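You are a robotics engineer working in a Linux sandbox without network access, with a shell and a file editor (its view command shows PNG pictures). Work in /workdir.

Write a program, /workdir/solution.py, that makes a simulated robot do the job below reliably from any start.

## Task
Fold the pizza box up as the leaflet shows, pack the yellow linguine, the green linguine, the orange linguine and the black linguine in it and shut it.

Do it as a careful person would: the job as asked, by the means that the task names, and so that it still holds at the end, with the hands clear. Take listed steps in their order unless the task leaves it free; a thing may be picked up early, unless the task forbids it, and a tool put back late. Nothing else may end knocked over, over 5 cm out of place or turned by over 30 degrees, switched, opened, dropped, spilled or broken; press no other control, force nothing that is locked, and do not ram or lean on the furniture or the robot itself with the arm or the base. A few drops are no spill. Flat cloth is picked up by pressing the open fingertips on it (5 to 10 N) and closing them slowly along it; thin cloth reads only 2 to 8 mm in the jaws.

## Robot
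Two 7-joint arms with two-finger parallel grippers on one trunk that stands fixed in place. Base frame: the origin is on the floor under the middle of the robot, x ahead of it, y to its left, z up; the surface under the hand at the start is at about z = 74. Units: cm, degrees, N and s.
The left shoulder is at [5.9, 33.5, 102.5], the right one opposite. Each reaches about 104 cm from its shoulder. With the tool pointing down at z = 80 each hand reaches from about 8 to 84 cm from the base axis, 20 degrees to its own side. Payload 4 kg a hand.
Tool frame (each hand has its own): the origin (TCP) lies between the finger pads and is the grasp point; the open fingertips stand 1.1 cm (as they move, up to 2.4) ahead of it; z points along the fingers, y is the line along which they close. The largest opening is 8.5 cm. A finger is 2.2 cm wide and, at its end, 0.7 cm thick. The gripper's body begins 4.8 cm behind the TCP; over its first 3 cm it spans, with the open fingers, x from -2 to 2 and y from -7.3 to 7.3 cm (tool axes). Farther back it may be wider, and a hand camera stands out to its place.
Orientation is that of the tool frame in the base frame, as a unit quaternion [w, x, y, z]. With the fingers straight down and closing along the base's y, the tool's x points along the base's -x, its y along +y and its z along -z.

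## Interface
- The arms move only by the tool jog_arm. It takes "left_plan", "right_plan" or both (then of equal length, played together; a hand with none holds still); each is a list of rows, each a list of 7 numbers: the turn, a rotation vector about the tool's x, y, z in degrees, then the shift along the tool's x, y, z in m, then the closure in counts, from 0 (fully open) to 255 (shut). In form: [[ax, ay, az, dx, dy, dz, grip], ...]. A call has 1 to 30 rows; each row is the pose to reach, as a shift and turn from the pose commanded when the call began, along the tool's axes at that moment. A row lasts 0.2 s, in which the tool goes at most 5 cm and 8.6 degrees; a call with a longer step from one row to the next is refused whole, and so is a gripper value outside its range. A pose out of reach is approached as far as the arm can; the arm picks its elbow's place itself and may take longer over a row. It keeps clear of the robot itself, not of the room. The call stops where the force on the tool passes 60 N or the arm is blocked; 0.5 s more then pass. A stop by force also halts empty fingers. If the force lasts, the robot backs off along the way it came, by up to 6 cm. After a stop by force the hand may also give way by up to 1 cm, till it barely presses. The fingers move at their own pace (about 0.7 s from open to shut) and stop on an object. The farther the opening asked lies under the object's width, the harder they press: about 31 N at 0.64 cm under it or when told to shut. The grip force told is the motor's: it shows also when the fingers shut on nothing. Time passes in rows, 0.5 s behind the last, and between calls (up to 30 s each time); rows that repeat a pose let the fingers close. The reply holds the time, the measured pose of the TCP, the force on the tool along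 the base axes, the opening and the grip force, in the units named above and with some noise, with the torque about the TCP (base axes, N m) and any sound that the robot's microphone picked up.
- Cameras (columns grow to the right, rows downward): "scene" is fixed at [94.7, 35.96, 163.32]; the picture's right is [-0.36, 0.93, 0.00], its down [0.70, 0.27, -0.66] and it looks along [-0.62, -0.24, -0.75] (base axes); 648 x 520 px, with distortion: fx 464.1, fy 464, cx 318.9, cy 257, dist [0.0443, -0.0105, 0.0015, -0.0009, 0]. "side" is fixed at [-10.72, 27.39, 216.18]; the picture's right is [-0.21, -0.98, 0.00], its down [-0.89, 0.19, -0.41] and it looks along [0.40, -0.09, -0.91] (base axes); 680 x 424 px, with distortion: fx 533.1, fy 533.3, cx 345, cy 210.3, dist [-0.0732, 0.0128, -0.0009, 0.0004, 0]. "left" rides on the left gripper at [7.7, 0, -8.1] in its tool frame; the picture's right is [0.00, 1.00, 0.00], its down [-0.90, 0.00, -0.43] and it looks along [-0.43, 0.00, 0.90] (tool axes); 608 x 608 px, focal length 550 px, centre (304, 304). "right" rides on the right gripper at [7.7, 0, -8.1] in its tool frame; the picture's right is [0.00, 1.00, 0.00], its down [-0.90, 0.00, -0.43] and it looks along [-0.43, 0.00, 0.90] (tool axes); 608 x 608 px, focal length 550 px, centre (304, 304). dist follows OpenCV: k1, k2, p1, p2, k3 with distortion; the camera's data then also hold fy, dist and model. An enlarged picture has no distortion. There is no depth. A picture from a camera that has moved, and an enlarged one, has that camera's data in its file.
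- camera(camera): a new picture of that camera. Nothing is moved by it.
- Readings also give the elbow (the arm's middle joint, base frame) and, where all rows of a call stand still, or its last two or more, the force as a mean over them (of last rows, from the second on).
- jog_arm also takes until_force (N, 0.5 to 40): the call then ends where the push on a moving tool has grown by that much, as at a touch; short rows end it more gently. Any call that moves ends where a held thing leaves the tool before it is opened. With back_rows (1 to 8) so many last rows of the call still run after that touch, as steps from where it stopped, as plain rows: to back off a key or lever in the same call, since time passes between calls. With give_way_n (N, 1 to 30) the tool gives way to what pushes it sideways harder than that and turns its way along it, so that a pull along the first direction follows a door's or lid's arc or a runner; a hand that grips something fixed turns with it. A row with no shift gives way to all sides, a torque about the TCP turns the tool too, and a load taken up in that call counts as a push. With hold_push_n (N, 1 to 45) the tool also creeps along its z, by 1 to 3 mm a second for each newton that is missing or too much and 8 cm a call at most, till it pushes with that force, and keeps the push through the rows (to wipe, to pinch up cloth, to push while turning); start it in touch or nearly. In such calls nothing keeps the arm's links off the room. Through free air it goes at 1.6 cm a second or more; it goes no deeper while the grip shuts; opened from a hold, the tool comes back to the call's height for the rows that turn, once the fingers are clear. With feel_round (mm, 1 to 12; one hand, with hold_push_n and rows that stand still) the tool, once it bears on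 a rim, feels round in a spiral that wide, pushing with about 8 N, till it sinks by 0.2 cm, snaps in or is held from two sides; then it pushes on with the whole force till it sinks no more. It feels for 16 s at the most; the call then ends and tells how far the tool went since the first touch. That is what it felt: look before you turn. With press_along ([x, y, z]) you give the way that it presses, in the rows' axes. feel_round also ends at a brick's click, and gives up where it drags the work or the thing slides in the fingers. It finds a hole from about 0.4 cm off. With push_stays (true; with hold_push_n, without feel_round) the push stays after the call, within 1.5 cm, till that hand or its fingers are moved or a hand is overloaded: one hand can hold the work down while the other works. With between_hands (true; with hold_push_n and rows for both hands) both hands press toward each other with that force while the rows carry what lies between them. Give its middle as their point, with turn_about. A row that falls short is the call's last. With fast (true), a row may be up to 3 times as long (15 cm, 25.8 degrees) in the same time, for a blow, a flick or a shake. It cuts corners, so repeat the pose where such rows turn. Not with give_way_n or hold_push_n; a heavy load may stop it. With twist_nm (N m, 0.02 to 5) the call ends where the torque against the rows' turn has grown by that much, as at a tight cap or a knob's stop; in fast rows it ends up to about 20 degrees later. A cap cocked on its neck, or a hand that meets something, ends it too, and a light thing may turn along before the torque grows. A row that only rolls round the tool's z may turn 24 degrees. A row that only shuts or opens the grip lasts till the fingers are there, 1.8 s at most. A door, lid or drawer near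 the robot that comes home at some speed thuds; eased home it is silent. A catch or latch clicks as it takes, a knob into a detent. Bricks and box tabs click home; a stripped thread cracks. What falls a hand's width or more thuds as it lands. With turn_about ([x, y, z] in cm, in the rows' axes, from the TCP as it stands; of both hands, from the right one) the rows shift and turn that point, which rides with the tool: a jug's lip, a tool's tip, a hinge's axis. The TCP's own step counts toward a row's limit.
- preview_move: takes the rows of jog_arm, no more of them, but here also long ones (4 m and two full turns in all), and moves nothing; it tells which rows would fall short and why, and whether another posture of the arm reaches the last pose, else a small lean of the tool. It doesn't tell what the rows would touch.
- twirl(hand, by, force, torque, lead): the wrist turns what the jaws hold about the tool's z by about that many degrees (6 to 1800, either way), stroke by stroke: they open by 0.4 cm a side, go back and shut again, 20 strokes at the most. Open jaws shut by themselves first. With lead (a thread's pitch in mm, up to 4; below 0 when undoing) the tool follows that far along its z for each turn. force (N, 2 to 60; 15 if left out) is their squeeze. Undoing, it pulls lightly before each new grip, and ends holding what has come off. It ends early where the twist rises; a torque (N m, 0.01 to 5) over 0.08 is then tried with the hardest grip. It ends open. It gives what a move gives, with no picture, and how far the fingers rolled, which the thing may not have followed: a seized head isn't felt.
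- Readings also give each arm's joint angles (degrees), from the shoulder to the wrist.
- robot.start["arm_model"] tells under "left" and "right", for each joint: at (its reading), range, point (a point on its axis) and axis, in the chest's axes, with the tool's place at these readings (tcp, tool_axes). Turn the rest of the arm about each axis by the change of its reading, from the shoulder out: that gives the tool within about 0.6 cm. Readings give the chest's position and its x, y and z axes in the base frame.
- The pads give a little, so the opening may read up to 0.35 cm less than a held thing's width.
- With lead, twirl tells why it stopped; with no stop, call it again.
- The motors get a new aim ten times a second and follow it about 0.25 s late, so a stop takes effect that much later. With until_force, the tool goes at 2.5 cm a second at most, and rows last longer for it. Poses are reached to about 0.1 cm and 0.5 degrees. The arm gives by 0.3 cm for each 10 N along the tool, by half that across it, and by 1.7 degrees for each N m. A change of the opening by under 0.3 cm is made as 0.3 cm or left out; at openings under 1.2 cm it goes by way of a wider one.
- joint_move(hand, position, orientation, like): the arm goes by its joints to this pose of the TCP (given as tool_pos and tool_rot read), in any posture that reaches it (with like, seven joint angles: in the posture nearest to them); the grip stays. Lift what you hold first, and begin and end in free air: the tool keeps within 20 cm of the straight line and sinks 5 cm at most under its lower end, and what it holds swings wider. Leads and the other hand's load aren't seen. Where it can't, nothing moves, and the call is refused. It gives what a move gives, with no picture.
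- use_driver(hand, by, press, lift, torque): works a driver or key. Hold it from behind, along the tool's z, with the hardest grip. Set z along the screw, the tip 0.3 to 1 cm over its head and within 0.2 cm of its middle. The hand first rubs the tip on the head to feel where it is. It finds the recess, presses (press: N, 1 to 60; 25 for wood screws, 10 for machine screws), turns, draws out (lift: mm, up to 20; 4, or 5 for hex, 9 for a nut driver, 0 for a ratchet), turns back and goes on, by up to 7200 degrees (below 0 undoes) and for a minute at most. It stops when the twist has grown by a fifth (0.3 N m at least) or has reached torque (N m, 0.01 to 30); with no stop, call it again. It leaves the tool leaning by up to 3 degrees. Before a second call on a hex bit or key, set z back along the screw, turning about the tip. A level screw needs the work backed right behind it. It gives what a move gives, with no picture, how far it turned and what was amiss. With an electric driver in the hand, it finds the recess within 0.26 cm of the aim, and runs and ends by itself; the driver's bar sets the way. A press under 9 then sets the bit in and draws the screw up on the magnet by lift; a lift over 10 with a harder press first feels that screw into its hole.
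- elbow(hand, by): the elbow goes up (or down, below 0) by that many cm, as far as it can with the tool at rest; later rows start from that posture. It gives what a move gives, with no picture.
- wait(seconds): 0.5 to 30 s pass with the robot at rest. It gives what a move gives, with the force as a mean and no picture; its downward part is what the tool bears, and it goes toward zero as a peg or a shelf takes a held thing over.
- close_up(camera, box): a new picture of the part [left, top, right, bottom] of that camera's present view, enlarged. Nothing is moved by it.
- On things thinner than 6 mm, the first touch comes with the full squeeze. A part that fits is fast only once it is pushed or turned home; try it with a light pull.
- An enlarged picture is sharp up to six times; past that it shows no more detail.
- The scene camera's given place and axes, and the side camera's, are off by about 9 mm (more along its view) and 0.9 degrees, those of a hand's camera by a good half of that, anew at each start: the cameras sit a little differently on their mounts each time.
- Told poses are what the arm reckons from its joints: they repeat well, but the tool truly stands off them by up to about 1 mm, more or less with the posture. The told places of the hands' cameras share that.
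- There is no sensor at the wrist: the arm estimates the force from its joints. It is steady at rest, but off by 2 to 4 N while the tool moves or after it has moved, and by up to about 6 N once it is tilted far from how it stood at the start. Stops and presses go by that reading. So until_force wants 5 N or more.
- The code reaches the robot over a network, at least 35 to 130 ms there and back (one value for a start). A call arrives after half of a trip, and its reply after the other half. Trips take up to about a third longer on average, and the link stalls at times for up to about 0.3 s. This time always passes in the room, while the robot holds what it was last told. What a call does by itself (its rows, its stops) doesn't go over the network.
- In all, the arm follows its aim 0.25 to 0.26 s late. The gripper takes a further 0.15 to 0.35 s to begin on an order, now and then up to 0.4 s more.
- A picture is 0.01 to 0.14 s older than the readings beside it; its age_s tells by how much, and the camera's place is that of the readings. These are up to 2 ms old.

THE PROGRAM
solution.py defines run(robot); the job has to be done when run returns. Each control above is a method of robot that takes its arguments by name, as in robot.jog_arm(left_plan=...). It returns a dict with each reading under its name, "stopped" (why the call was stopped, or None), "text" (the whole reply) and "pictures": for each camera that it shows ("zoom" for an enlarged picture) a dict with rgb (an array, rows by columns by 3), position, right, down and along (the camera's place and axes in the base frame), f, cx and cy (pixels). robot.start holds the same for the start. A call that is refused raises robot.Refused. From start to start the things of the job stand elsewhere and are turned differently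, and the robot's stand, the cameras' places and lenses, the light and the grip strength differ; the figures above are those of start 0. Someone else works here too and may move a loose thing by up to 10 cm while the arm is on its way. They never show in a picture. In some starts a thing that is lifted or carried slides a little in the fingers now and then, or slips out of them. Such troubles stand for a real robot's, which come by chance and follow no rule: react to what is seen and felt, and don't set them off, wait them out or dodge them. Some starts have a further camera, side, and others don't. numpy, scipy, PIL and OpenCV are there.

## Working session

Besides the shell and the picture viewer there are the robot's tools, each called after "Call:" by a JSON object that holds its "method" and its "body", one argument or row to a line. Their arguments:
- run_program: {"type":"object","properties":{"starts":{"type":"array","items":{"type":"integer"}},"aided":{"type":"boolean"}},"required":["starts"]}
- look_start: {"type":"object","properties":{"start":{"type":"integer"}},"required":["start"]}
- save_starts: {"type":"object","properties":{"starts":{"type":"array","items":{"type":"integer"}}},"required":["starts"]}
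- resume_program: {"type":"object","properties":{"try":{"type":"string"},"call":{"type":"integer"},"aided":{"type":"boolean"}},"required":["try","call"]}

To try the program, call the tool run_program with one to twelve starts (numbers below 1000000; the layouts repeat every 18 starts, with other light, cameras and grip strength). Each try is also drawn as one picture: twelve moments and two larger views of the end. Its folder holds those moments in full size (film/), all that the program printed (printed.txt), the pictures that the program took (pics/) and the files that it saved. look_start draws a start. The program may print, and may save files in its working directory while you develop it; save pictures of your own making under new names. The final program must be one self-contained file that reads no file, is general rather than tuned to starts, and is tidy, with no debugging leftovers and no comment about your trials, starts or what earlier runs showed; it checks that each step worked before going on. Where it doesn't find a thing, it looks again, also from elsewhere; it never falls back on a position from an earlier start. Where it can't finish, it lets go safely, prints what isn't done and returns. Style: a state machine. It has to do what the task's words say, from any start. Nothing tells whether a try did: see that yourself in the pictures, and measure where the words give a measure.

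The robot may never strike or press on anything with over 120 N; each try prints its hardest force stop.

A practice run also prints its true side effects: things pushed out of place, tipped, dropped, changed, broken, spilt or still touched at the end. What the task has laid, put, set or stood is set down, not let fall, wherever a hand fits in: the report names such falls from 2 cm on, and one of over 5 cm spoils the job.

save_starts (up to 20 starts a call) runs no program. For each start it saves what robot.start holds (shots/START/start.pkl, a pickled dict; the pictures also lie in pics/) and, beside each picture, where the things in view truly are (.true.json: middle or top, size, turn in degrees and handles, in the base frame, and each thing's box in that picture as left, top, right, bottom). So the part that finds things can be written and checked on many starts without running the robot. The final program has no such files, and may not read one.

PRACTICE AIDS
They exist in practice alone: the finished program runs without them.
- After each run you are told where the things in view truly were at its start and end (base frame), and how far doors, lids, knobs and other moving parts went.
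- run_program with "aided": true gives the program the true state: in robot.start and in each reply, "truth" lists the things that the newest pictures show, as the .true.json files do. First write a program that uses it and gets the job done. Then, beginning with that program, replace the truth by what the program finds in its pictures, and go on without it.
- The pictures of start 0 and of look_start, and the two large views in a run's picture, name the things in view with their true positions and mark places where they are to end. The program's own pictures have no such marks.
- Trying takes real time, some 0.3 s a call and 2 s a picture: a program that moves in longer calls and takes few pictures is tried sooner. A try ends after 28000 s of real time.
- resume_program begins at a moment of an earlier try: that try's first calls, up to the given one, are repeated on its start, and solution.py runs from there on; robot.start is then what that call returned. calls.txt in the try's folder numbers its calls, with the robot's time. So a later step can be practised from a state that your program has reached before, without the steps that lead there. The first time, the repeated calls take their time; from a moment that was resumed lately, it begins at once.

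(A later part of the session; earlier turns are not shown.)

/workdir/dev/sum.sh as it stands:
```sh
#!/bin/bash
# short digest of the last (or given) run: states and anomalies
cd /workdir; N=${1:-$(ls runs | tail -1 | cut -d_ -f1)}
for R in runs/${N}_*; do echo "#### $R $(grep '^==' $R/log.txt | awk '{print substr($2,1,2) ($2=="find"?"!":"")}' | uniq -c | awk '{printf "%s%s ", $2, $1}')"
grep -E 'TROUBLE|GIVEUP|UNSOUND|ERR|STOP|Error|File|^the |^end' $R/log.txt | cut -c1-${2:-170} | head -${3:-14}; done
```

Call:
{"method": "run_program", "body": {
  "starts": [40,44,45,47,48,49],
  "aided": true
}}

```text
start 40: the program ran to its end; ended at 1161 s after 807 calls; force stops 1, the hardest at 60 N; side effects: none; picture: runs/058_start40/film.png
truly, at the start (base frame, cm): pizza box middle [37.6, -21.1, 74.1], turned 163.0 degrees; linguine middle [46.2, 17.3, 76.5], turned -133.0 degrees; pizza box inside top [37.5, -21.3, 74.3], turned 163.0 degrees; linguine middle [40.4, 10.9, 76.5], turned -63.0 degrees; linguine middle [52.9, 11.1, 76.5], turned 7.0 degrees; linguine middle [47.1, 4.7, 76.5], turned 77.0 degrees; pizza box left side middle [47.4, -24.2, 74.1], turned to 0.0 degrees (shut 90.0, open 0.0); pizza box left front ear middle [50.7, -13.6, 74.1], turned to -0.0 degrees (shut 90.0, open 0.0); pizza box left back ear middle [44.2, -34.4, 74.1], turned to 0.0 degrees (shut 90.0, open 0.0); pizza box front wall middle [40.8, -10.8, 74.1], turned to -0.0 degrees (shut 90.0, open 0.0); pizza box wall top middle [41.5, -8.4, 74.1], turned to -0.0 degrees (shut 90.0, open 0.0); pizza box inner wall middle [42.2, -6.0, 74.1], turned to 0.0 degrees (shut 90.0, open 0.0); thumb nut middle [63.5, 25.0, 77.3], turned 90.0 degrees; pizza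 box back wall middle [34.4, -31.4, 74.1], turned to -0.0 degrees (shut 90.0, open 0.0); pizza box leaflet middle [73.2, -34.9, 87.3], turned -77.0 degrees; thumb nut middle [63.5, 31.0, 77.3], turned 90.0 degrees
truly, at the end (base frame, cm): pizza box middle [42.7, -23.5, 74.1], turned 179.0 degrees; linguine middle [46.2, -27.0, 75.8], turned -94.0 degrees; pizza box inside top [42.7, -23.7, 74.3], turned 179.0 degrees; linguine middle [39.3, -27.0, 75.8], turned -64.0 degrees; linguine middle [45.7, -20.2, 75.8], turned 48.0 degrees; linguine middle [39.9, -20.2, 75.8], turned 78.0 degrees; pizza box lid flap middle [42.2, -45.2, 89.1], turned to 71.4 degrees (shut 90.0, open 0.0); pizza box wall top middle [42.9, -15.1, 78.5], turned to 80.5 degrees (shut 90.0, open 0.0); pizza box right side middle [34.5, -23.3, 76.3], turned to 88.6 degrees (shut 90.0, open 0.0); pizza box right front ear middle [37.4, -15.0, 76.4], turned to 89.5 degrees (shut 90.0, open 0.0); pizza box inner wall middle [42.9, -15.5, 76.4], turned to 98.4 degrees (shut 90.0, open 0.0); pizza box front wall middle [42.9, -14.8, 76.3], turned to 89.4 degrees (shut 90.0, open 0.0); pizza box left front ear middle [48.4, -15.3, 76.3], turned to 89.5 degrees (shut 90.0, open 0.0); pizza box right back ear middle [36.6, -32.4, 76.3], turned to 72.5 degrees (shut 90.0, open 0.0); pizza box right lid wing middle [34.3, -40.0, 82.4], turned to 79.4 degrees (shut 90.0, open 0.0); pizza box left side middle [50.9, -23.7, 76.3], turned to 89.0 degrees (shut 90.0, open 0.0)
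truly, parts that move: pizza box left side turns from 90 (shut) to 0 (open) degrees: 0 at the start, 0 to 135.3 on the way, 89 at the end; pizza box left front ear turns from 90 (shut) to 0 (open) degrees: -0 at the start, -2 to 140.4 on the way, 89.5 at the end; pizza box left back ear turns from 90 (shut) to 0 (open) degrees: 0 at the start, -2 to 140.5 on the way, 81.3 at the end; pizza box front wall turns from 90 (shut) to 0 (open) degrees: -0 at the start, -0.2 to 91.7 on the way, 89.4 at the end; pizza box wall top turns from 90 (shut) to 0 (open) degrees: -0 at the start, -0.9 to 93.6 on the way, 80.5 at the end; pizza box inner wall turns from 90 (shut) to 0 (open) degrees: 0 at the start, 0 to 154.8 on the way, 98.4 at the end; pizza box back wall turns from 90 (shut) to 0 (open) degrees: -0 at the start, -1 to 12.9 on the way, 6 at the end; pizza box left lid wing turns from 90 (shut) to 0 (open) degrees: 0 at the start, 0 to 144.8 on the way, 82.5 at the end

start 44: the program ran to its end; ended at 991 s after 629 calls; force stops 0; side effects: none; picture: runs/058_start44/film.png
truly, at the start (base frame, cm): pizza box middle [51.5, -4.1, 74.1], turned -160.0 degrees; linguine middle [44.8, 21.7, 76.5], turned 12.0 degrees; pizza box inside top [51.6, -4.3, 74.3], turned -160.0 degrees; linguine middle [53.2, 23.4, 76.5], turned 82.0 degrees; linguine middle [42.9, 30.7, 76.5], turned 152.0 degrees; linguine middle [51.4, 32.4, 76.5], turned -138.0 degrees; pizza box right side middle [41.8, -7.6, 74.1], turned to 0.0 degrees (shut 90.0, open 0.0); pizza box right back ear middle [45.5, -17.7, 74.1], turned to 0.0 degrees (shut 90.0, open 0.0); pizza box right front ear middle [38.1, 2.8, 74.1], turned to -0.0 degrees (shut 90.0, open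 0.0); pizza box back wall middle [55.2, -14.3, 74.1], turned to -0.0 degrees (shut 90.0, open 0.0); pizza box front wall middle [47.8, 6.1, 74.1], turned to -0.0 degrees (shut 90.0, open 0.0); press piston middle [60.5, 42.5, 75.4], turned 90.0 degrees; pizza box wall top middle [47.0, 8.4, 74.1], turned to -0.0 degrees (shut 90.0, open 0.0); pasta nest board middle [48.1, 27.1, 74.5], turned -168.0 degrees; pizza box left side middle [61.2, -0.6, 74.1], turned to 0.0 degrees (shut 90.0, open 0.0); thumb nut middle [68.5, 41.0, 77.3], turned 90.0 degrees
truly, at the end (base frame, cm): pizza box middle [47.4, -14.5, 74.1], turned 180.0 degrees; linguine middle [50.6, -18.0, 75.8], turned 5.0 degrees; pizza box inside top [47.4, -14.7, 74.3], turned 180.0 degrees; linguine middle [50.7, -11.3, 75.8], turned 142.0 degrees; linguine middle [44.0, -11.4, 75.8], turned -140.0 degrees; pizza box lid middle [47.4, -14.9, 78.1], turned to 91.8 degrees (shut 90.0, open 0.0); pizza box wall top middle [47.5, -6.1, 78.4], turned to 91.3 degrees (shut 90.0, open 0.0); pizza box right lid wing middle [39.6, -14.7, 76.5], turned to 87.5 degrees (shut 90.0, open 0.0); pizza box right side middle [39.2, -14.4, 76.3], turned to 89.3 degrees (shut 90.0, open 0.0); pizza box right front ear middle [42.0, -6.1, 76.3], turned to 89.5 degrees (shut 90.0, open 0.0); pizza box inner wall middle [47.5, -6.5, 76.3], turned to 87.7 degrees (shut 90.0, open 0.0); pizza box lid flap middle [47.5, -6.8, 76.1], turned to 88.6 degrees (shut 90.0, open 0.0); pizza box front wall middle [47.5, -5.8, 76.3], turned to 89.3 degrees (shut 90.0, open 0.0); pizza box right back ear middle [41.6, -22.8, 76.3], turned to 90.0 degrees (shut 90.0, open 0.0); pizza box left front ear middle [52.9, -6.2, 76.3],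 turned to 89.5 degrees (shut 90.0, open 0.0); pizza box back wall middle [47.3, -23.1, 76.3], turned to 90.5 degrees (shut 90.0, open 0.0)
truly, parts that move: pizza box right side turns from 90 (shut) to 0 (open) degrees: 0 at the start, 0 to 136.1 on the way, 89.3 at the end; pizza box right back ear turns from 90 (shut) to 0 (open) degrees: 0 at the start, -3.6 to 143.5 on the way, 90 at the end; pizza box right front ear turns from 90 (shut) to 0 (open) degrees: -0 at the start, -3.6 to 141.2 on the way, 89.5 at the end; pizza box back wall turns from 90 (shut) to 0 (open) degrees: -0 at the start, -1.5 to 90.5 on the way, 90.5 at the end; pizza box front wall turns from 90 (shut) to 0 (open) degrees: -0 at the start, -0.2 to 91.6 on the way, 89.3 at the end; pizza box wall top turns from 90 (shut) to 0 (open) degrees: -0 at the start, -0.9 to 93.3 on the way, 91.3 at the end; pizza box left side turns from 90 (shut) to 0 (open) degrees: 0 at the start, 0 to 135.1 on the way, 89.3 at the end; pizza box right lid wing turns from 90 (shut) to 0 (open) degrees: 0 at the start, 0 to 141.4 on the way, 87.5 at the end

start 45: the program ran to its end; ended at 970 s after 625 calls; force stops 0; side effects: none; picture: runs/058_start45/film.png
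truly, at the start (base frame, cm): pizza box middle [44.9, -19.9, 74.1], turned 161.0 degrees; linguine middle [37.8, 10.3, 76.5], turned -38.0 degrees; pizza box inside top [44.8, -20.1, 74.3], turned 161.0 degrees; linguine middle [44.5, 5.0, 76.5], turned 32.0 degrees; linguine middle [43.5, 17.5, 76.5], turned 102.0 degrees; linguine middle [50.2, 12.2, 76.5], turned 172.0 degrees; pizza box left side middle [54.6, -23.3, 74.1], turned to 0.0 degrees (shut 90.0, open 0.0); pizza box left back ear middle [51.1, -33.5, 74.1], turned to 0.0 degrees (shut 90.0, open 0.0); pizza box back wall middle [41.3, -30.1, 74.1], turned to -0.0 degrees (shut 90.0, open 0.0); pizza box front wall middle [48.5, -9.7, 74.1], turned to -0.0 degrees (shut 90.0, open 0.0); pizza box left front ear middle [58.2, -12.9, 74.1], turned to -0.0 degrees (shut 90.0, open 0.0); pizza box wall top middle [49.3, -7.3, 74.1], turned to -0.0 degrees (shut 90.0, open 0.0); pizza box right side middle [35.2, -16.5, 74.1], turned to 0.0 degrees (shut 90.0, open 0.0); pizza box inner wall middle [50.1, -5.0, 74.1], turned to 0.0 degrees (shut 90.0, open 0.0); pasta nest board middle [44.0, 11.3, 74.5], turned 142.0 degrees; pizza box right back ear middle [31.6, -26.7, 74.1], turned to 0.0 degrees (shut 90.0, open 0.0)
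truly, at the end (base frame, cm): pizza box middle [46.7, -24.8, 74.1], turned -179.0 degrees; linguine middle [50.0, -28.1, 75.8], turned -13.0 degrees; pizza box inside top [46.7, -25.0, 74.3], turned -179.0 degrees; linguine middle [43.3, -28.5, 75.8], turned 63.0 degrees; linguine middle [49.8, -21.4, 75.8], turned 103.0 degrees; linguine middle [43.1, -21.7, 75.8], turned 173.0 degrees; pizza box lid middle [46.7, -25.4, 78.1], turned to 93.7 degrees (shut 90.0, open 0.0); pizza box wall top middle [46.6, -16.4, 78.5], turned to 89.4 degrees (shut 90.0, open 0.0); pizza box left lid wing middle [54.5, -25.1, 76.5], turned to 87.5 degrees (shut 90.0, open 0.0); pizza box left side middle [54.9, -24.7, 76.3], turned to 89.5 degrees (shut 90.0, open 0.0); pizza box left front ear middle [52.0, -16.4, 76.3], turned to 89.5 degrees (shut 90.0, open 0.0); pizza box inner wall middle [46.6, -16.8, 76.3], turned to 89.7 degrees (shut 90.0, open 0.0); pizza box lid flap middle [46.6, -17.2, 76.1], turned to 86.3 degrees (shut 90.0, open 0.0); pizza box front wall middle [46.6, -16.1, 76.3], turned to 89.3 degrees (shut 90.0, open 0.0); pizza box right front ear middle [41.1, -16.5, 76.3], turned to 89.5 degrees (shut 90.0, open 0.0); pizza box left back ear middle [52.5, -33.1, 76.3], turned to 90.1 degrees (shut 90.0, open 0.0)
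truly, parts that move: pizza box left side turns from 90 (shut) to 0 (open) degrees: 0 at the start, 0 to 134.6 on the way, 89.5 at the end; pizza box left back ear turns from 90 (shut) to 0 (open) degrees: 0 at the start, -0.7 to 141.4 on the way, 90.1 at the end; pizza box back wall turns from 90 (shut) to 0 (open) degrees: -0 at the start, -1.2 to 39 on the way, 38.3 at the end; pizza box front wall turns from 90 (shut) to 0 (open) degrees: -0 at the start, -0.2 to 91.7 on the way, 89.3 at the end; pizza box left front ear turns from 90 (shut) to 0 (open) degrees: -0 at the start, -0.8 to 139.3 on the way, 89.5 at the end; pizza box wall top turns from 90 (shut) to 0 (open) degrees: -0 at the start, -0 to 93.1 on the way, 89.4 at the end; pizza box right side turns from 90 (shut) to 0 (open) degrees: 0 at the start, 0 to 136.9 on the way, 89.5 at the end; pizza box inner wall turns from 90 (shut) to 0 (open) degrees: 0 at the start, 0 to 154.9 on the way, 89.7 at the end

start 47: the program ran to its end; ended at 1096 s after 714 calls; force stops 0; side effects: none; picture: runs/058_start47/film.png
truly, at the start (base frame, cm): pizza box middle [46.4, -17.0, 74.1], turned 178.0 degrees; linguine middle [31.9, 12.0, 76.5], turned -23.0 degrees; pizza box inside top [46.3, -17.1, 74.3], turned 178.0 degrees; linguine middle [39.8, 8.6, 76.5], turned 47.0 degrees; linguine middle [35.6, 20.4, 76.5], turned 117.0 degrees; linguine middle [43.5, 17.0, 76.5], turned -173.0 degrees; pizza box left side middle [56.7, -17.3, 74.1], turned to 0.0 degrees (shut 90.0, open 0.0); pizza box back wall middle [46.0, -27.8, 74.1], turned to -0.0 degrees (shut 90.0, open 0.0); pizza box left back ear middle [56.3, -28.0, 74.1], turned to 0.0 degrees (shut 90.0, open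 0.0); pizza box front wall middle [46.7, -6.1, 74.1], turned to -0.0 degrees (shut 90.0, open 0.0); pizza box left front ear middle [57.0, -6.3, 74.1], turned to -0.0 degrees (shut 90.0, open 0.0); pizza box wall top middle [46.8, -3.7, 74.1], turned to -0.0 degrees (shut 90.0, open 0.0); pizza box right side middle [36.0, -16.7, 74.1], turned to 0.0 degrees (shut 90.0, open 0.0); pizza box inner wall middle [46.8, -1.2, 74.1], turned to 0.0 degrees (shut 90.0, open 0.0); pasta nest board middle [37.7, 14.5, 74.5], turned 157.0 degrees; pizza box leaflet middle [77.1, -23.8, 87.3], turned -70.0 degrees
truly, at the end (base frame, cm): pizza box middle [42.1, -21.5, 74.1], turned 180.0 degrees; linguine middle [45.5, -24.9, 75.8], turned -9.0 degrees; pizza box inside top [42.1, -21.7, 74.3], turned 180.0 degrees; linguine middle [38.7, -25.0, 75.8], turned 61.0 degrees; linguine middle [45.6, -18.1, 75.8], turned 115.0 degrees; linguine middle [38.7, -18.4, 75.8], turned -173.0 degrees; pizza box lid middle [42.1, -22.0, 78.1], turned to 91.8 degrees (shut 90.0, open 0.0); pizza box wall top middle [42.1, -13.1, 78.4], turned to 91.0 degrees (shut 90.0, open 0.0); pizza box right lid wing middle [34.3, -21.7, 76.5], turned to 87.5 degrees (shut 90.0, open 0.0); pizza box right side middle [33.9, -21.5, 76.3], turned to 89.3 degrees (shut 90.0, open 0.0); pizza box right front ear middle [36.7, -13.1, 76.3], turned to 89.5 degrees (shut 90.0, open 0.0); pizza box inner wall middle [42.1, -13.5, 76.3], turned to 88.1 degrees (shut 90.0, open 0.0); pizza box lid flap middle [42.1, -13.9, 76.1], turned to 88.5 degrees (shut 90.0, open 0.0); pizza box front wall middle [42.1, -12.8, 76.3], turned to 89.3 degrees (shut 90.0, open 0.0); pizza box left front ear middle [47.6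, -13.2, 76.3], turned to 89.5 degrees (shut 90.0, open 0.0); pizza box right back ear middle [36.3, -29.8, 76.3], turned to 90.0 degrees (shut 90.0, open 0.0)
truly, parts that move: pizza box left side turns from 90 (shut) to 0 (open) degrees: 0 at the start, 0 to 135.5 on the way, 89.3 at the end; pizza box back wall turns from 90 (shut) to 0 (open) degrees: -0 at the start, -4.2 to 40.6 on the way, 39.8 at the end; pizza box left back ear turns from 90 (shut) to 0 (open) degrees: 0 at the start, -2.2 to 142.3 on the way, 90 at the end; pizza box front wall turns from 90 (shut) to 0 (open) degrees: -0 at the start, -0.2 to 90.7 on the way, 89.3 at the end; pizza box left front ear turns from 90 (shut) to 0 (open) degrees: -0 at the start, -2.2 to 139.8 on the way, 89.5 at the end; pizza box wall top turns from 90 (shut) to 0 (open) degrees: -0 at the start, -0 to 93.6 on the way, 91 at the end; pizza box right side turns from 90 (shut) to 0 (open) degrees: 0 at the start, 0 to 137 on the way, 89.3 at the end; pizza box inner wall turns from 90 (shut) to 0 (open) degrees: 0 at the start, 0 to 154.9 on the way, 88.1 at the end

start 48: the program ran to its end; ended at 1060 s after 673 calls; force stops 0; side effects: none; picture: runs/058_start48/film.png
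truly, at the start (base frame, cm): pizza box middle [41.1, -21.6, 74.1], turned 173.0 degrees; linguine middle [51.0, 19.4, 76.5], turned -104.0 degrees; pizza box inside top [41.0, -21.8, 74.3], turned 173.0 degrees; linguine middle [48.9, 11.1, 76.5], turned -34.0 degrees; linguine middle [59.9, 17.1, 76.5], turned 36.0 degrees; linguine middle [57.8, 8.8, 76.5], turned 106.0 degrees; pasta nest board middle [54.4, 14.1, 74.5], turned 76.0 degrees; thumb nut middle [68.5, 25.0, 77.3], turned 90.0 degrees; press piston middle [60.5, 32.5, 75.4], turned 90.0 degrees; thumb nut middle [68.5, 31.0, 77.3], turned 90.0 degrees; press spindle middle [75.5, 28.0, 78.2], turned 90.0 degrees; pizza box inner wall middle [42.9, -5.9, 74.1], turned to 0.0 degrees (shut 90.0, open 0.0); pizza box front wall middle [42.3, -10.8, 74.1], turned to -0.0 degrees (shut 90.0, open 0.0); pizza box left side middle [51.3, -22.8, 74.1], turned to 0.0 degrees (shut 90.0, open 0.0); pizza box wall top middle [42.6, -8.4, 74.1], turned to -0.0 degrees (shut 90.0, open 0.0); pizza box right side middle [30.8, -20.4, 74.1], turned to 0.0 degrees (shut 90.0, open 0.0)
truly, at the end (base frame, cm): pizza box middle [47.7, -20.6, 74.1], turned 180.0 degrees; linguine middle [51.2, -24.0, 75.8], turned -90.0 degrees; pizza box inside top [47.7, -20.8, 74.3], turned 180.0 degrees; linguine middle [44.5, -24.0, 75.8], turned -34.0 degrees; linguine middle [51.2, -17.4, 75.8], turned 50.0 degrees; linguine middle [44.6, -17.4, 75.8], turned 105.0 degrees; pizza box lid middle [47.7, -21.1, 78.1], turned to 91.9 degrees (shut 90.0, open 0.0); pizza box wall top middle [47.8, -12.2, 78.5], turned to 89.0 degrees (shut 90.0, open 0.0); pizza box right lid wing middle [40.0, -20.8, 76.5], turned to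 87.5 degrees (shut 90.0, open 0.0); pizza box right side middle [39.6, -20.6, 76.3], turned to 89.3 degrees (shut 90.0, open 0.0); pizza box right front ear middle [42.3, -12.2, 76.3], turned to 89.5 degrees (shut 90.0, open 0.0); pizza box inner wall middle [47.8, -12.6, 76.3], turned to 90.0 degrees (shut 90.0, open 0.0); pizza box lid flap middle [47.8, -13.0, 76.1], turned to 88.5 degrees (shut 90.0, open 0.0); pizza box front wall middle [47.8, -11.9, 76.3], turned to 89.3 degrees (shut 90.0, open 0.0); pizza box left front ear middle [53.2, -12.3, 76.3], turned to 89.5 degrees (shut 90.0, open 0.0); pizza box right back ear middle [42.0, -28.9, 76.3], turned to 89.9 degrees (shut 90.0, open 0.0)
truly, parts that move: pizza box inner wall turns from 90 (shut) to 0 (open) degrees: 0 at the start, 0 to 154.8 on the way, 90 at the end; pizza box front wall turns from 90 (shut) to 0 (open) degrees: -0 at the start, -0.2 to 92 on the way, 89.3 at the end; pizza box left side turns from 90 (shut) to 0 (open) degrees: 0 at the start, 0 to 135.2 on the way, 89.3 at the end; pizza box wall top turns from 90 (shut) to 0 (open) degrees: -0 at the start, -1.7 to 94.3 on the way, 89 at the end; pizza box right side turns from 90 (shut) to 0 (open) degrees: 0 at the start, 0 to 135.5 on the way, 89.3 at the end; pizza box left front ear turns from 90 (shut) to 0 (open) degrees: -0 at the start, -1.8 to 145.1 on the way, 89.5 at the end; pizza box left back ear turns from 90 (shut) to 0 (open) degrees: 0 at the start, -1.8 to 139.2 on the way, 89.9 at the end; pizza box back wall turns from 90 (shut) to 0 (open) degrees: -0 at the start, -1.2 to 37.6 on the way, 36.8 at the end

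start 49: the program ran to its end; ended at 1108 s after 815 calls; force stops 0; side effects: none; picture: runs/058_start49/film.png
truly, at the start (base frame, cm): pizza box middle [34.5, -23.1, 74.1], turned 180.0 degrees; linguine middle [27.5, 19.0, 76.5], turned -77.0 degrees; pizza box inside top [34.5, -23.2, 74.3], turned 180.0 degrees; linguine middle [29.5, 10.7, 76.5], turned -7.0 degrees; linguine middle [36.5, 21.1, 76.5], turned 63.0 degrees; linguine middle [38.5, 12.8, 76.5], turned 133.0 degrees; pizza box left front ear middle [44.9, -12.1, 74.1], turned to -0.0 degrees (shut 90.0, open 0.0); pizza box left side middle [44.8, -23.1, 74.1], turned to 0.0 degrees (shut 90.0, open 0.0); thumb nut middle [58.5, 25.0, 77.3], turned 90.0 degrees; pizza box leaflet middle [69.1, -33.3, 87.3], turned -85.0 degrees; thumb nut middle [58.5, 31.0, 77.3], turned 90.0 degrees; press spindle middle [65.5, 28.0, 78.2], turned 90.0 degrees; pizza box front wall middle [34.6, -12.2, 74.1], turned to -0.0 degrees (shut 90.0, open 0.0); pizza box wall top middle [34.6, -9.7, 74.1], turned to -0.0 degrees (shut 90.0, open 0.0); press piston middle [50.5, 32.5, 75.4], turned 90.0 degrees; pizza box left back ear middle [44.8, -33.9, 74.1], turned to 0.0 degrees (shut 90.0, open 0.0)
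truly, at the end (base frame, cm): pizza box middle [39.8, -22.5, 74.1], turned -179.0 degrees; linguine middle [27.5, 19.0, 76.5], turned -77.0 degrees; pizza box inside top [39.8, -22.6, 74.3], turned -179.0 degrees; linguine middle [29.5, 10.7, 76.5], turned -7.0 degrees; linguine middle [36.5, 21.1, 76.5], turned 63.0 degrees; linguine middle [38.5, 12.8, 76.5], turned 133.0 degrees; pizza box lid flap middle [40.0, -45.9, 89.1], turned to 76.5 degrees (shut 90.0, open 0.0); pizza box wall top middle [39.7, -14.1, 78.5], turned to 83.5 degrees (shut 90.0, open 0.0); pizza box right side middle [31.6, -22.6, 76.3], turned to 88.7 degrees (shut 90.0, open 0.0); pizza box right front ear middle [34.2, -14.2, 76.4], turned to 89.5 degrees (shut 90.0, open 0.0); pizza box inner wall middle [39.7, -14.5, 76.4], turned to 95.5 degrees (shut 90.0, open 0.0); pizza box front wall middle [39.7, -13.8, 76.3], turned to 89.3 degrees (shut 90.0, open 0.0); pizza box left front ear middle [45.1, -14.1, 76.3], turned to 89.5 degrees (shut 90.0, open 0.0); pizza box right back ear middle [34.1, -31.1, 76.3], turned to 83.8 degrees (shut 90.0, open 0.0); pizza box right lid wing middle [32.1, -39.8, 83.6], turned to 85.2 degrees (shut 90.0, open 0.0); pizza box lid middle [40.0, -40.6, 82.2], turned to 4.1 degrees (shut 90.0, open 0.0)
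truly, parts that move: pizza box left front ear turns from 90 (shut) to 0 (open) degrees: -0 at the start, -0.6 to 140.2 on the way, 89.5 at the end; pizza box left side turns from 90 (shut) to 0 (open) degrees: 0 at the start, 0 to 134.5 on the way, 89.1 at the end; pizza box front wall turns from 90 (shut) to 0 (open) degrees: -0 at the start, -0.2 to 90.6 on the way, 89.3 at the end; pizza box wall top turns from 90 (shut) to 0 (open) degrees: -0 at the start, -0 to 94.1 on the way, 83.5 at the end; pizza box left back ear turns from 90 (shut) to 0 (open) degrees: 0 at the start, -0.6 to 144.3 on the way, 84.2 at the end; pizza box back wall turns from 90 (shut) to 0 (open) degrees: -0 at the start, -1 to 38.5 on the way, 37.7 at the end; pizza box left lid wing turns from 90 (shut) to 0 (open) degrees: 0 at the start, 0 to 141.5 on the way, 82.1 at the end; pizza box lid turns from 90 (shut) to 0 (open) degrees: 0 at the start, -0.4 to 14.4 on the way, 4.1 at the end
```

```bash
cd /workdir; dev/sum.sh
```

```text
#### runs/058_start40 fi!1 ca1 si1 pl1 si1 re1 fi!1 si1 pl1 ea4 in1 fr1 li3 ba1 pa4 sh1 re1 fi!1 ba1 re1 fi!1 ba1 re1 fi!1 ba1 re1 fi!1 ba1 re1 fi!1 ba1 fi1 
  STOP stopped in row 12 (left hand): the force on the tool passed its limit at 60 N (the readings are from after the stop); the commanded pose is now the measured one
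TROUBLE stopped in row 12 (left hand): the force on the tool passed its limit at 60 N (the readings are from after the stop); the commanded pose is now the measured one [
look tray v81 251/368 d0.022 mv0.1 [BW=35 NWg=81] ERR -0.09 -0.12 -0.5 BW 35/7 L 0/44 #568 t=846 L=44 NWg=81
look tray v87 267/366 d0.021 mv0.0 [] ERR -0.08 -0.13 -0.4 BW 36/7 L 0/44 #593 t=880 
look tray v92 289/369 d0.020 mv0.0 [] ERR -0.02 -0.15 0.2 BW 36/7 L 0/44 #617 t=910 
look tray v97 261/366 d0.021 mv0.1 [] ERR -0.09 -0.13 -0.5 BW 35/7 L 0/44 #640 t=938 
look tray v102 290/368 d0.019 mv0.1 [] ERR 0.05 -0.15 0.0 BW 35/7 L 0/44 #662 t=965 
TROUBLE the lid jams ['shut', 'push_lid']
look tray v108 275/364 d0.020 mv0.2 [BW=24 L=24] ERR -0.01 -0.12 -0.2 BW 24/6 L 24/47 #697 t=1029 
TROUBLE something is in the way of the left hand ['back_wall', 'get_ready', 'hold', 'approach']
look tray v114 305/366 d0.019 mv0.3 [] ERR 0.00 -0.07 -0.1 BW 23/6 L 24/47 #724 t=1064 
TROUBLE something is in the way of the left hand ['back_wall', 'get_ready', 'hold', 'approach']
look tray v120 270/365 d0.021 mv0.2 [] ERR -0.07 -0.12 0.0 BW 22/6 L 24/47 #752 t=1096 
TROUBLE something is in the way of the left hand ['back_wall', 'get_ready', 'hold', 'approach']
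#### runs/058_start44 fi!1 ca1 si1 pl1 si1 ea4 in1 fr1 li3 ba1 pa4 sh1 fi1 
the box is folded up, packed and shut
end #629 t=990 FS=89 NS=89 FFE=90 NFE=90 FBE=90 NBE=90 FW=89 WT=91 IW=88 BW=90 L=92 FWg=88 NWg=88 F=89
#### runs/058_start45 fi!1 ca1 si1 pl1 si1 ea4 in1 fr1 li3 ba1 pa4 sh1 fi1 
the box is folded up, packed and shut
end #625 t=970 FS=90 NS=90 FFE=90 NFE=90 FBE=90 NBE=90 FW=89 WT=89 IW=90 BW=38 L=94 FWg=88 NWg=88 F=86
#### runs/058_start47 fi!1 ca1 si1 pl1 si1 ea5 in1 fr1 li2 pl1 li2 ba1 pa4 sh1 fi1 
look tray v102 317/339 d0.022 mv0.1 [FBE=82 NBE=82 BW=93 L=91] ERR 0.03 -0.09 -0.4 FBE 82/90 NBE 82/90 #714 t=1096 FBE=90 NBE=90
the box is folded up, packed and shut
end #714 t=1096 FS=89 NS=89 FFE=90 NFE=90 FBE=90 NBE=90 FW=89 WT=91 IW=88 BW=40 L=92 FWg=88 NWg=88 F=88
#### runs/058_start48 fi!1 ca1 si1 pl1 si1 ea4 in1 fr1 li1 pl1 li4 ba1 pa4 sh1 fi1 
  STOP stopped in row 8 (left hand): the arm was blocked; the commanded pose is now the measured one
look tray v102 316/339 d0.023 mv0.1 [FBE=82 NBE=83 BW=93 L=91] ERR 0.15 -0.20 -0.7 FBE 82/90 NBE 83/90 NWg 80/88 #673 t=1060 FBE=90 NBE=90
the box is folded up, packed and shut
end #673 t=1060 FS=89 NS=89 FFE=90 NFE=90 FBE=90 NBE=90 FW=89 WT=89 IW=90 BW=37 L=92 FWg=88 NWg=88 F=88
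#### runs/058_start49 fi!1 ca1 si1 pl1 si1 ea1 pl1 ea4 in1 fr1 li4 ba1 pa1 re1 fi!1 pa1 re1 fi!1 pa1 re1 fi!1 pa1 re1 fi!1 pa1 re1 fi!1 pa1 re1 fi!1 pa1 re1 fi!1 pa1 re1 fi!1 pa1 fi1 
TROUBLE the left hand does not reach its work ['pack', 'choose']
TROUBLE the left hand does not reach its work ['pack', 'choose']
TROUBLE the left hand does not reach its work ['pack', 'choose']
TROUBLE the left hand does not reach its work ['pack', 'choose']
TROUBLE the left hand does not reach its work ['pack', 'choose']
TROUBLE the left hand does not reach its work ['pack', 'choose']
TROUBLE the left hand does not reach its work ['pack', 'choose']
TROUBLE the left hand does not reach its work ['pack', 'choose']
GIVEUP packing the yellow linguine failed 8 times
the yellow linguine is not packed; the green linguine is not packed; the orange linguine is not packed; the black linguine is not packed; the box is not shut
end #815 t=1107 FS=89 NS=89 FFE=90 NFE=90 FBE=84 NBE=84 FW=89 WT=84 IW=96 BW=38 L=4 FWg=82 NWg=85 F=76
```

```bash
cd /workdir; grep -m1 -A3 "== pack" runs/058_start49/log.txt | cut -c1-200; grep -m1 -A2 "TROUBLE" runs/058_start49/log.txt | cut -c1-200;  sed -n '/== back_wall/,/== pack/p' runs/058_start40/log.txt | head -8 | cut -c1-170; grep -h "^behind\|^flap pinch" runs/05[578]_*/log.txt | cut -c1-110; grep -B3 -A2 -m1 "STOP" runs/058_start40/log.txt | cut -c1-200; grep -h "^cracked.*[NF]S=" runs/058*/log.txt | cut -c1-150
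```

```text
== pack #573 [ 39.7 -22.7   0.9]
TROUBLE the left hand does not reach its work ['pack', 'choose']
at #582 t=875  |l [-14.2,44.6,17.5] F[2,-3,1] w8.52 f0 |r [0.2,-35.1,20.6] F[1,0,0] w0.0 f31
   J [  6.   6.  10. 134. -28.  57. 138.] [-68.  42. -34.  76.  -1.  88. 128.]
TROUBLE the left hand does not reach its work ['pack', 'choose']
at #582 t=875  |l [-14.2,44.6,17.5] F[2,-3,1] w8.52 f0 |r [0.2,-35.1,20.6] F[1,0,0] w0.0 f31
   J [  6.   6.  10. 134. -28.  57. 138.] [-68.  42. -34.  76.  -1.  88. 128.]
== back_wall #527 [ 42.6 -24.   -1.9]
hold floor, front half #535 t=789  |l [0.0,2.4,1.0] F[-4,6,25] w4.41 f5
look lid v79 207/244 d0.031 mv0.2 [] e -0.09 -0.22 -0.2  #542 t=792 
flap pinched #546 t=802 F=77 |r [-0.0,-29.5,1.6] F[0,-2,-1] w0.28 f35
behind #554 t=823 WT=81 IW=98 BW=5 L=17 F=71 |r [0.0,-25.7,2.8] F[0,-1,1] w0.0 f33
look tray v81 251/368 d0.022 mv0.1 [BW=35 NWg=81] ERR -0.09 -0.12 -0.5 BW 35/7 L 0/44 #568 t=846 L=44 NWg=81
tray lid 35 {}
== pack #568 [ 42.6 -23.7  -1.9]
flap pinched #513 t=785  |r [0.0,-29.4,1.6] F[2,1,0] w0.28 f22
behind #521 t=806 WT=87 IW=92 BW=19 L=4 |r [0.1,-25.7,2.8] F[3,-2,0] w0.0 f22
flap pinched #546 t=838 F=83 |r [0.0,-29.3,1.6] F[1,0,1] w0.27 f25
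behind #554 t=859 BW=20 F=80 |r [0.0,-25.8,2.8] F[0,1,1] w0.0 f25
flap pinched #482 t=740  |r [0.1,-29.5,1.7] F[-2,-4,0] w0.32 f23
behind #490 t=761 BW=19 |r [0.0,-25.8,2.9] F[-2,0,-3] w0.0 f23
flap pinched #566 t=842  |r [-0.0,-29.5,1.6] F[1,-3,-2] w0.28 f28
behind #574 t=862 BW=21 |r [-0.0,-25.8,2.9] F[0,0,-2] w0.0 f26
flap pinched #516 t=780  |r [-0.0,-29.5,1.7] F[1,-3,3] w0.28 f35
behind #524 t=802 BW=20 |r [-0.0,-25.7,2.8] F[0,-1,2] w0.0 f33
flap pinched #488 t=727  |r [0.0,-29.5,1.6] F[2,-1,0] w0.28 f40
behind #496 t=748 BW=20 |r [0.0,-25.8,2.8] F[5,0,-3] w0.0 f36
flap pinched #551 t=813 F=75 |r [0.0,-29.5,1.6] F[-1,3,0] w0.28 f36
behind #559 t=835 WT=87 IW=92 BW=19 L=5 |r [-0.1,-25.7,2.8] F[0,0,1] w0.0 f33
flap pinched #576 t=870 F=78 |r [0.0,-29.8,1.6] F[0,-4,0] w0.33 f21
behind #584 t=891 BW=20 F=76 |r [-0.0,-25.7,2.8] F[-2,-3,0] w0.0 f21
flap pinched #546 t=802 F=77 |r [-0.0,-29.5,1.6] F[0,-2,-1] w0.28 f35
behind #554 t=823 WT=81 IW=98 BW=5 L=17 F=71 |r [0.0,-25.7,2.8] F[0,-1,1] w0.0 f33
flap pinched #488 t=752  |r [-0.0,-29.5,1.6] F[0,-1,0] w0.29 f38
behind #496 t=773 BW=19 |r [-0.1,-25.7,2.8] F[-1,0,-1] w0.0 f34
flap pinched #482 t=736  |r [-0.0,-29.5,1.7] F[0,-2,1] w0.28 f21
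behind #490 t=758 WT=90 IW=90 BW=19 L=4 F=74 |r [-0.0,-25.7,2.7] F[0,0,3] w0.0 f22
flap pinched #565 t=852  |r [-0.0,-29.5,1.6] F[0,-2,-1] w0.27 f36
behind #573 t=873 BW=21 |r [0.0,-25.8,2.9] F[1,0,-1] w0.0 f34
flap pinched #530 t=823  |r [-0.1,-29.3,1.5] F[3,3,0] w0.28 f38
behind #538 t=844 WT=89 IW=90 BW=19 L=5 |r [0.0,-25.7,2.8] F[1,2,-1] w0.0 f34
flap pinched #549 t=816  |r [-0.0,-29.5,1.6] F[2,-1,0] w0.29 f34
behind #557 t=837 WT=84 IW=95 BW=20 L=4 F=76 |r [-0.1,-25.8,2.8] F[0,-2,3] w0.0 f31
== side #124 [ 41.5 -23.5   0. ]
hold floor #129 t=172  |l [0.0,1.6,1.0] F[-5,15,41] w8.57 f1
look sides v23 298/324 d0.019 mv0.1 [] e -0.03 -0.20 -0.1  #136 t=174 
  STOP stopped in row 12 (left hand): the force on the tool passed its limit at 60 N (the readings are from after the stop); the commanded pose is now the measured one
TROUBLE stopped in row 12 (left hand): the force on the tool passed its limit at 60 N (the readings are from after the stop); the commanded pose is now the measured one ['side', 'raise_edge', 'crack',
at #141 t=184  |l [0.7,1.3,1.0] F[0,3,3] w8.57 f1 |r [-8.1,-4.0,0.5] F[0,1,3] w6.47 f0
cracked -0.13 [0. 0.] #64 t=85 FS=55 |l [-0.1,1.3,1.0] F[-7,6,40] w8.57 f2 |r [7.0,-3.8,3.7] F[13,-4,8] w6.72 f9
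cracked -0.14 [0. 8.] #186 t=244 NS=44 |l [0.6,1.3,1.0] F[1,6,38] w8.61 f2 |r [-6.9,-4.1,3.3] F[-15,-3,5] w6.75 f9
cracked -0.09 [0. 0.] #64 t=95 NS=43 |l [0.3,1.2,0.9] F[2,4,38] w8.59 f2 |r [-7.1,-4.0,3.1] F[-16,-1,7] w6.77 f11
cracked -0.11 [0. 0.] #138 t=197 FS=55 |l [-0.3,1.2,0.9] F[-6,5,39] w8.57 f2 |r [6.9,-4.0,3.8] F[12,-4,9] w6.72 f8
cracked -0.09 [0. 0.] #60 t=81 NS=44 |l [0.7,1.4,1.0] F[2,1,38] w8.65 f3 |r [-6.7,-4.0,3.3] F[-13,-5,5] w6.88 f8
cracked -0.11 [0. 0.] #131 t=178 FS=55 |l [-0.1,1.3,1.0] F[-4,8,38] w8.56 f2 |r [6.9,-4.0,3.8] F[13,-5,6] w6.76 f8
cracked -0.13 [0. 0.] #61 t=82 NS=43 |l [0.6,1.2,1.0] F[0,6,39] w8.6 f4 |r [-7.0,-3.9,3.2] F[-15,-3,7] w6.77 f9
cracked -0.09 [0. 0.] #131 t=177 FS=54 |l [-0.2,1.3,1.0] F[-5,7,39] w8.57 f2 |r [6.9,-4.0,3.7] F[11,-6,6] w6.65 f8
cracked -0.16 [0. 0.] #62 t=87 FS=55 |l [-0.3,1.3,1.0] F[-7,8,38] w8.57 f2 |r [6.9,-4.0,3.8] F[13,-2,7] w6.69 f8
cracked -0.18 [0. 0.] #132 t=188 NS=40 |l [0.6,1.2,1.0] F[-1,6,39] w8.6 f4 |r [-7.0,-4.1,3.0] F[-14,-3,3] w6.75 f10
cracked -0.22 [0. 0.] #63 t=84 FS=50 |l [-0.3,1.3,1.0] F[2,7,39] w8.56 f1 |r [7.0,-3.8,3.5] F[13,-5,5] w6.72 f8
cracked -0.14 [ 0. 16.] #143 t=187 NS=44 |l [0.6,1.2,1.0] F[7,2,38] w8.64 f4 |r [-6.8,-4.2,3.5] F[-15,-5,5] w6.76 f9
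```

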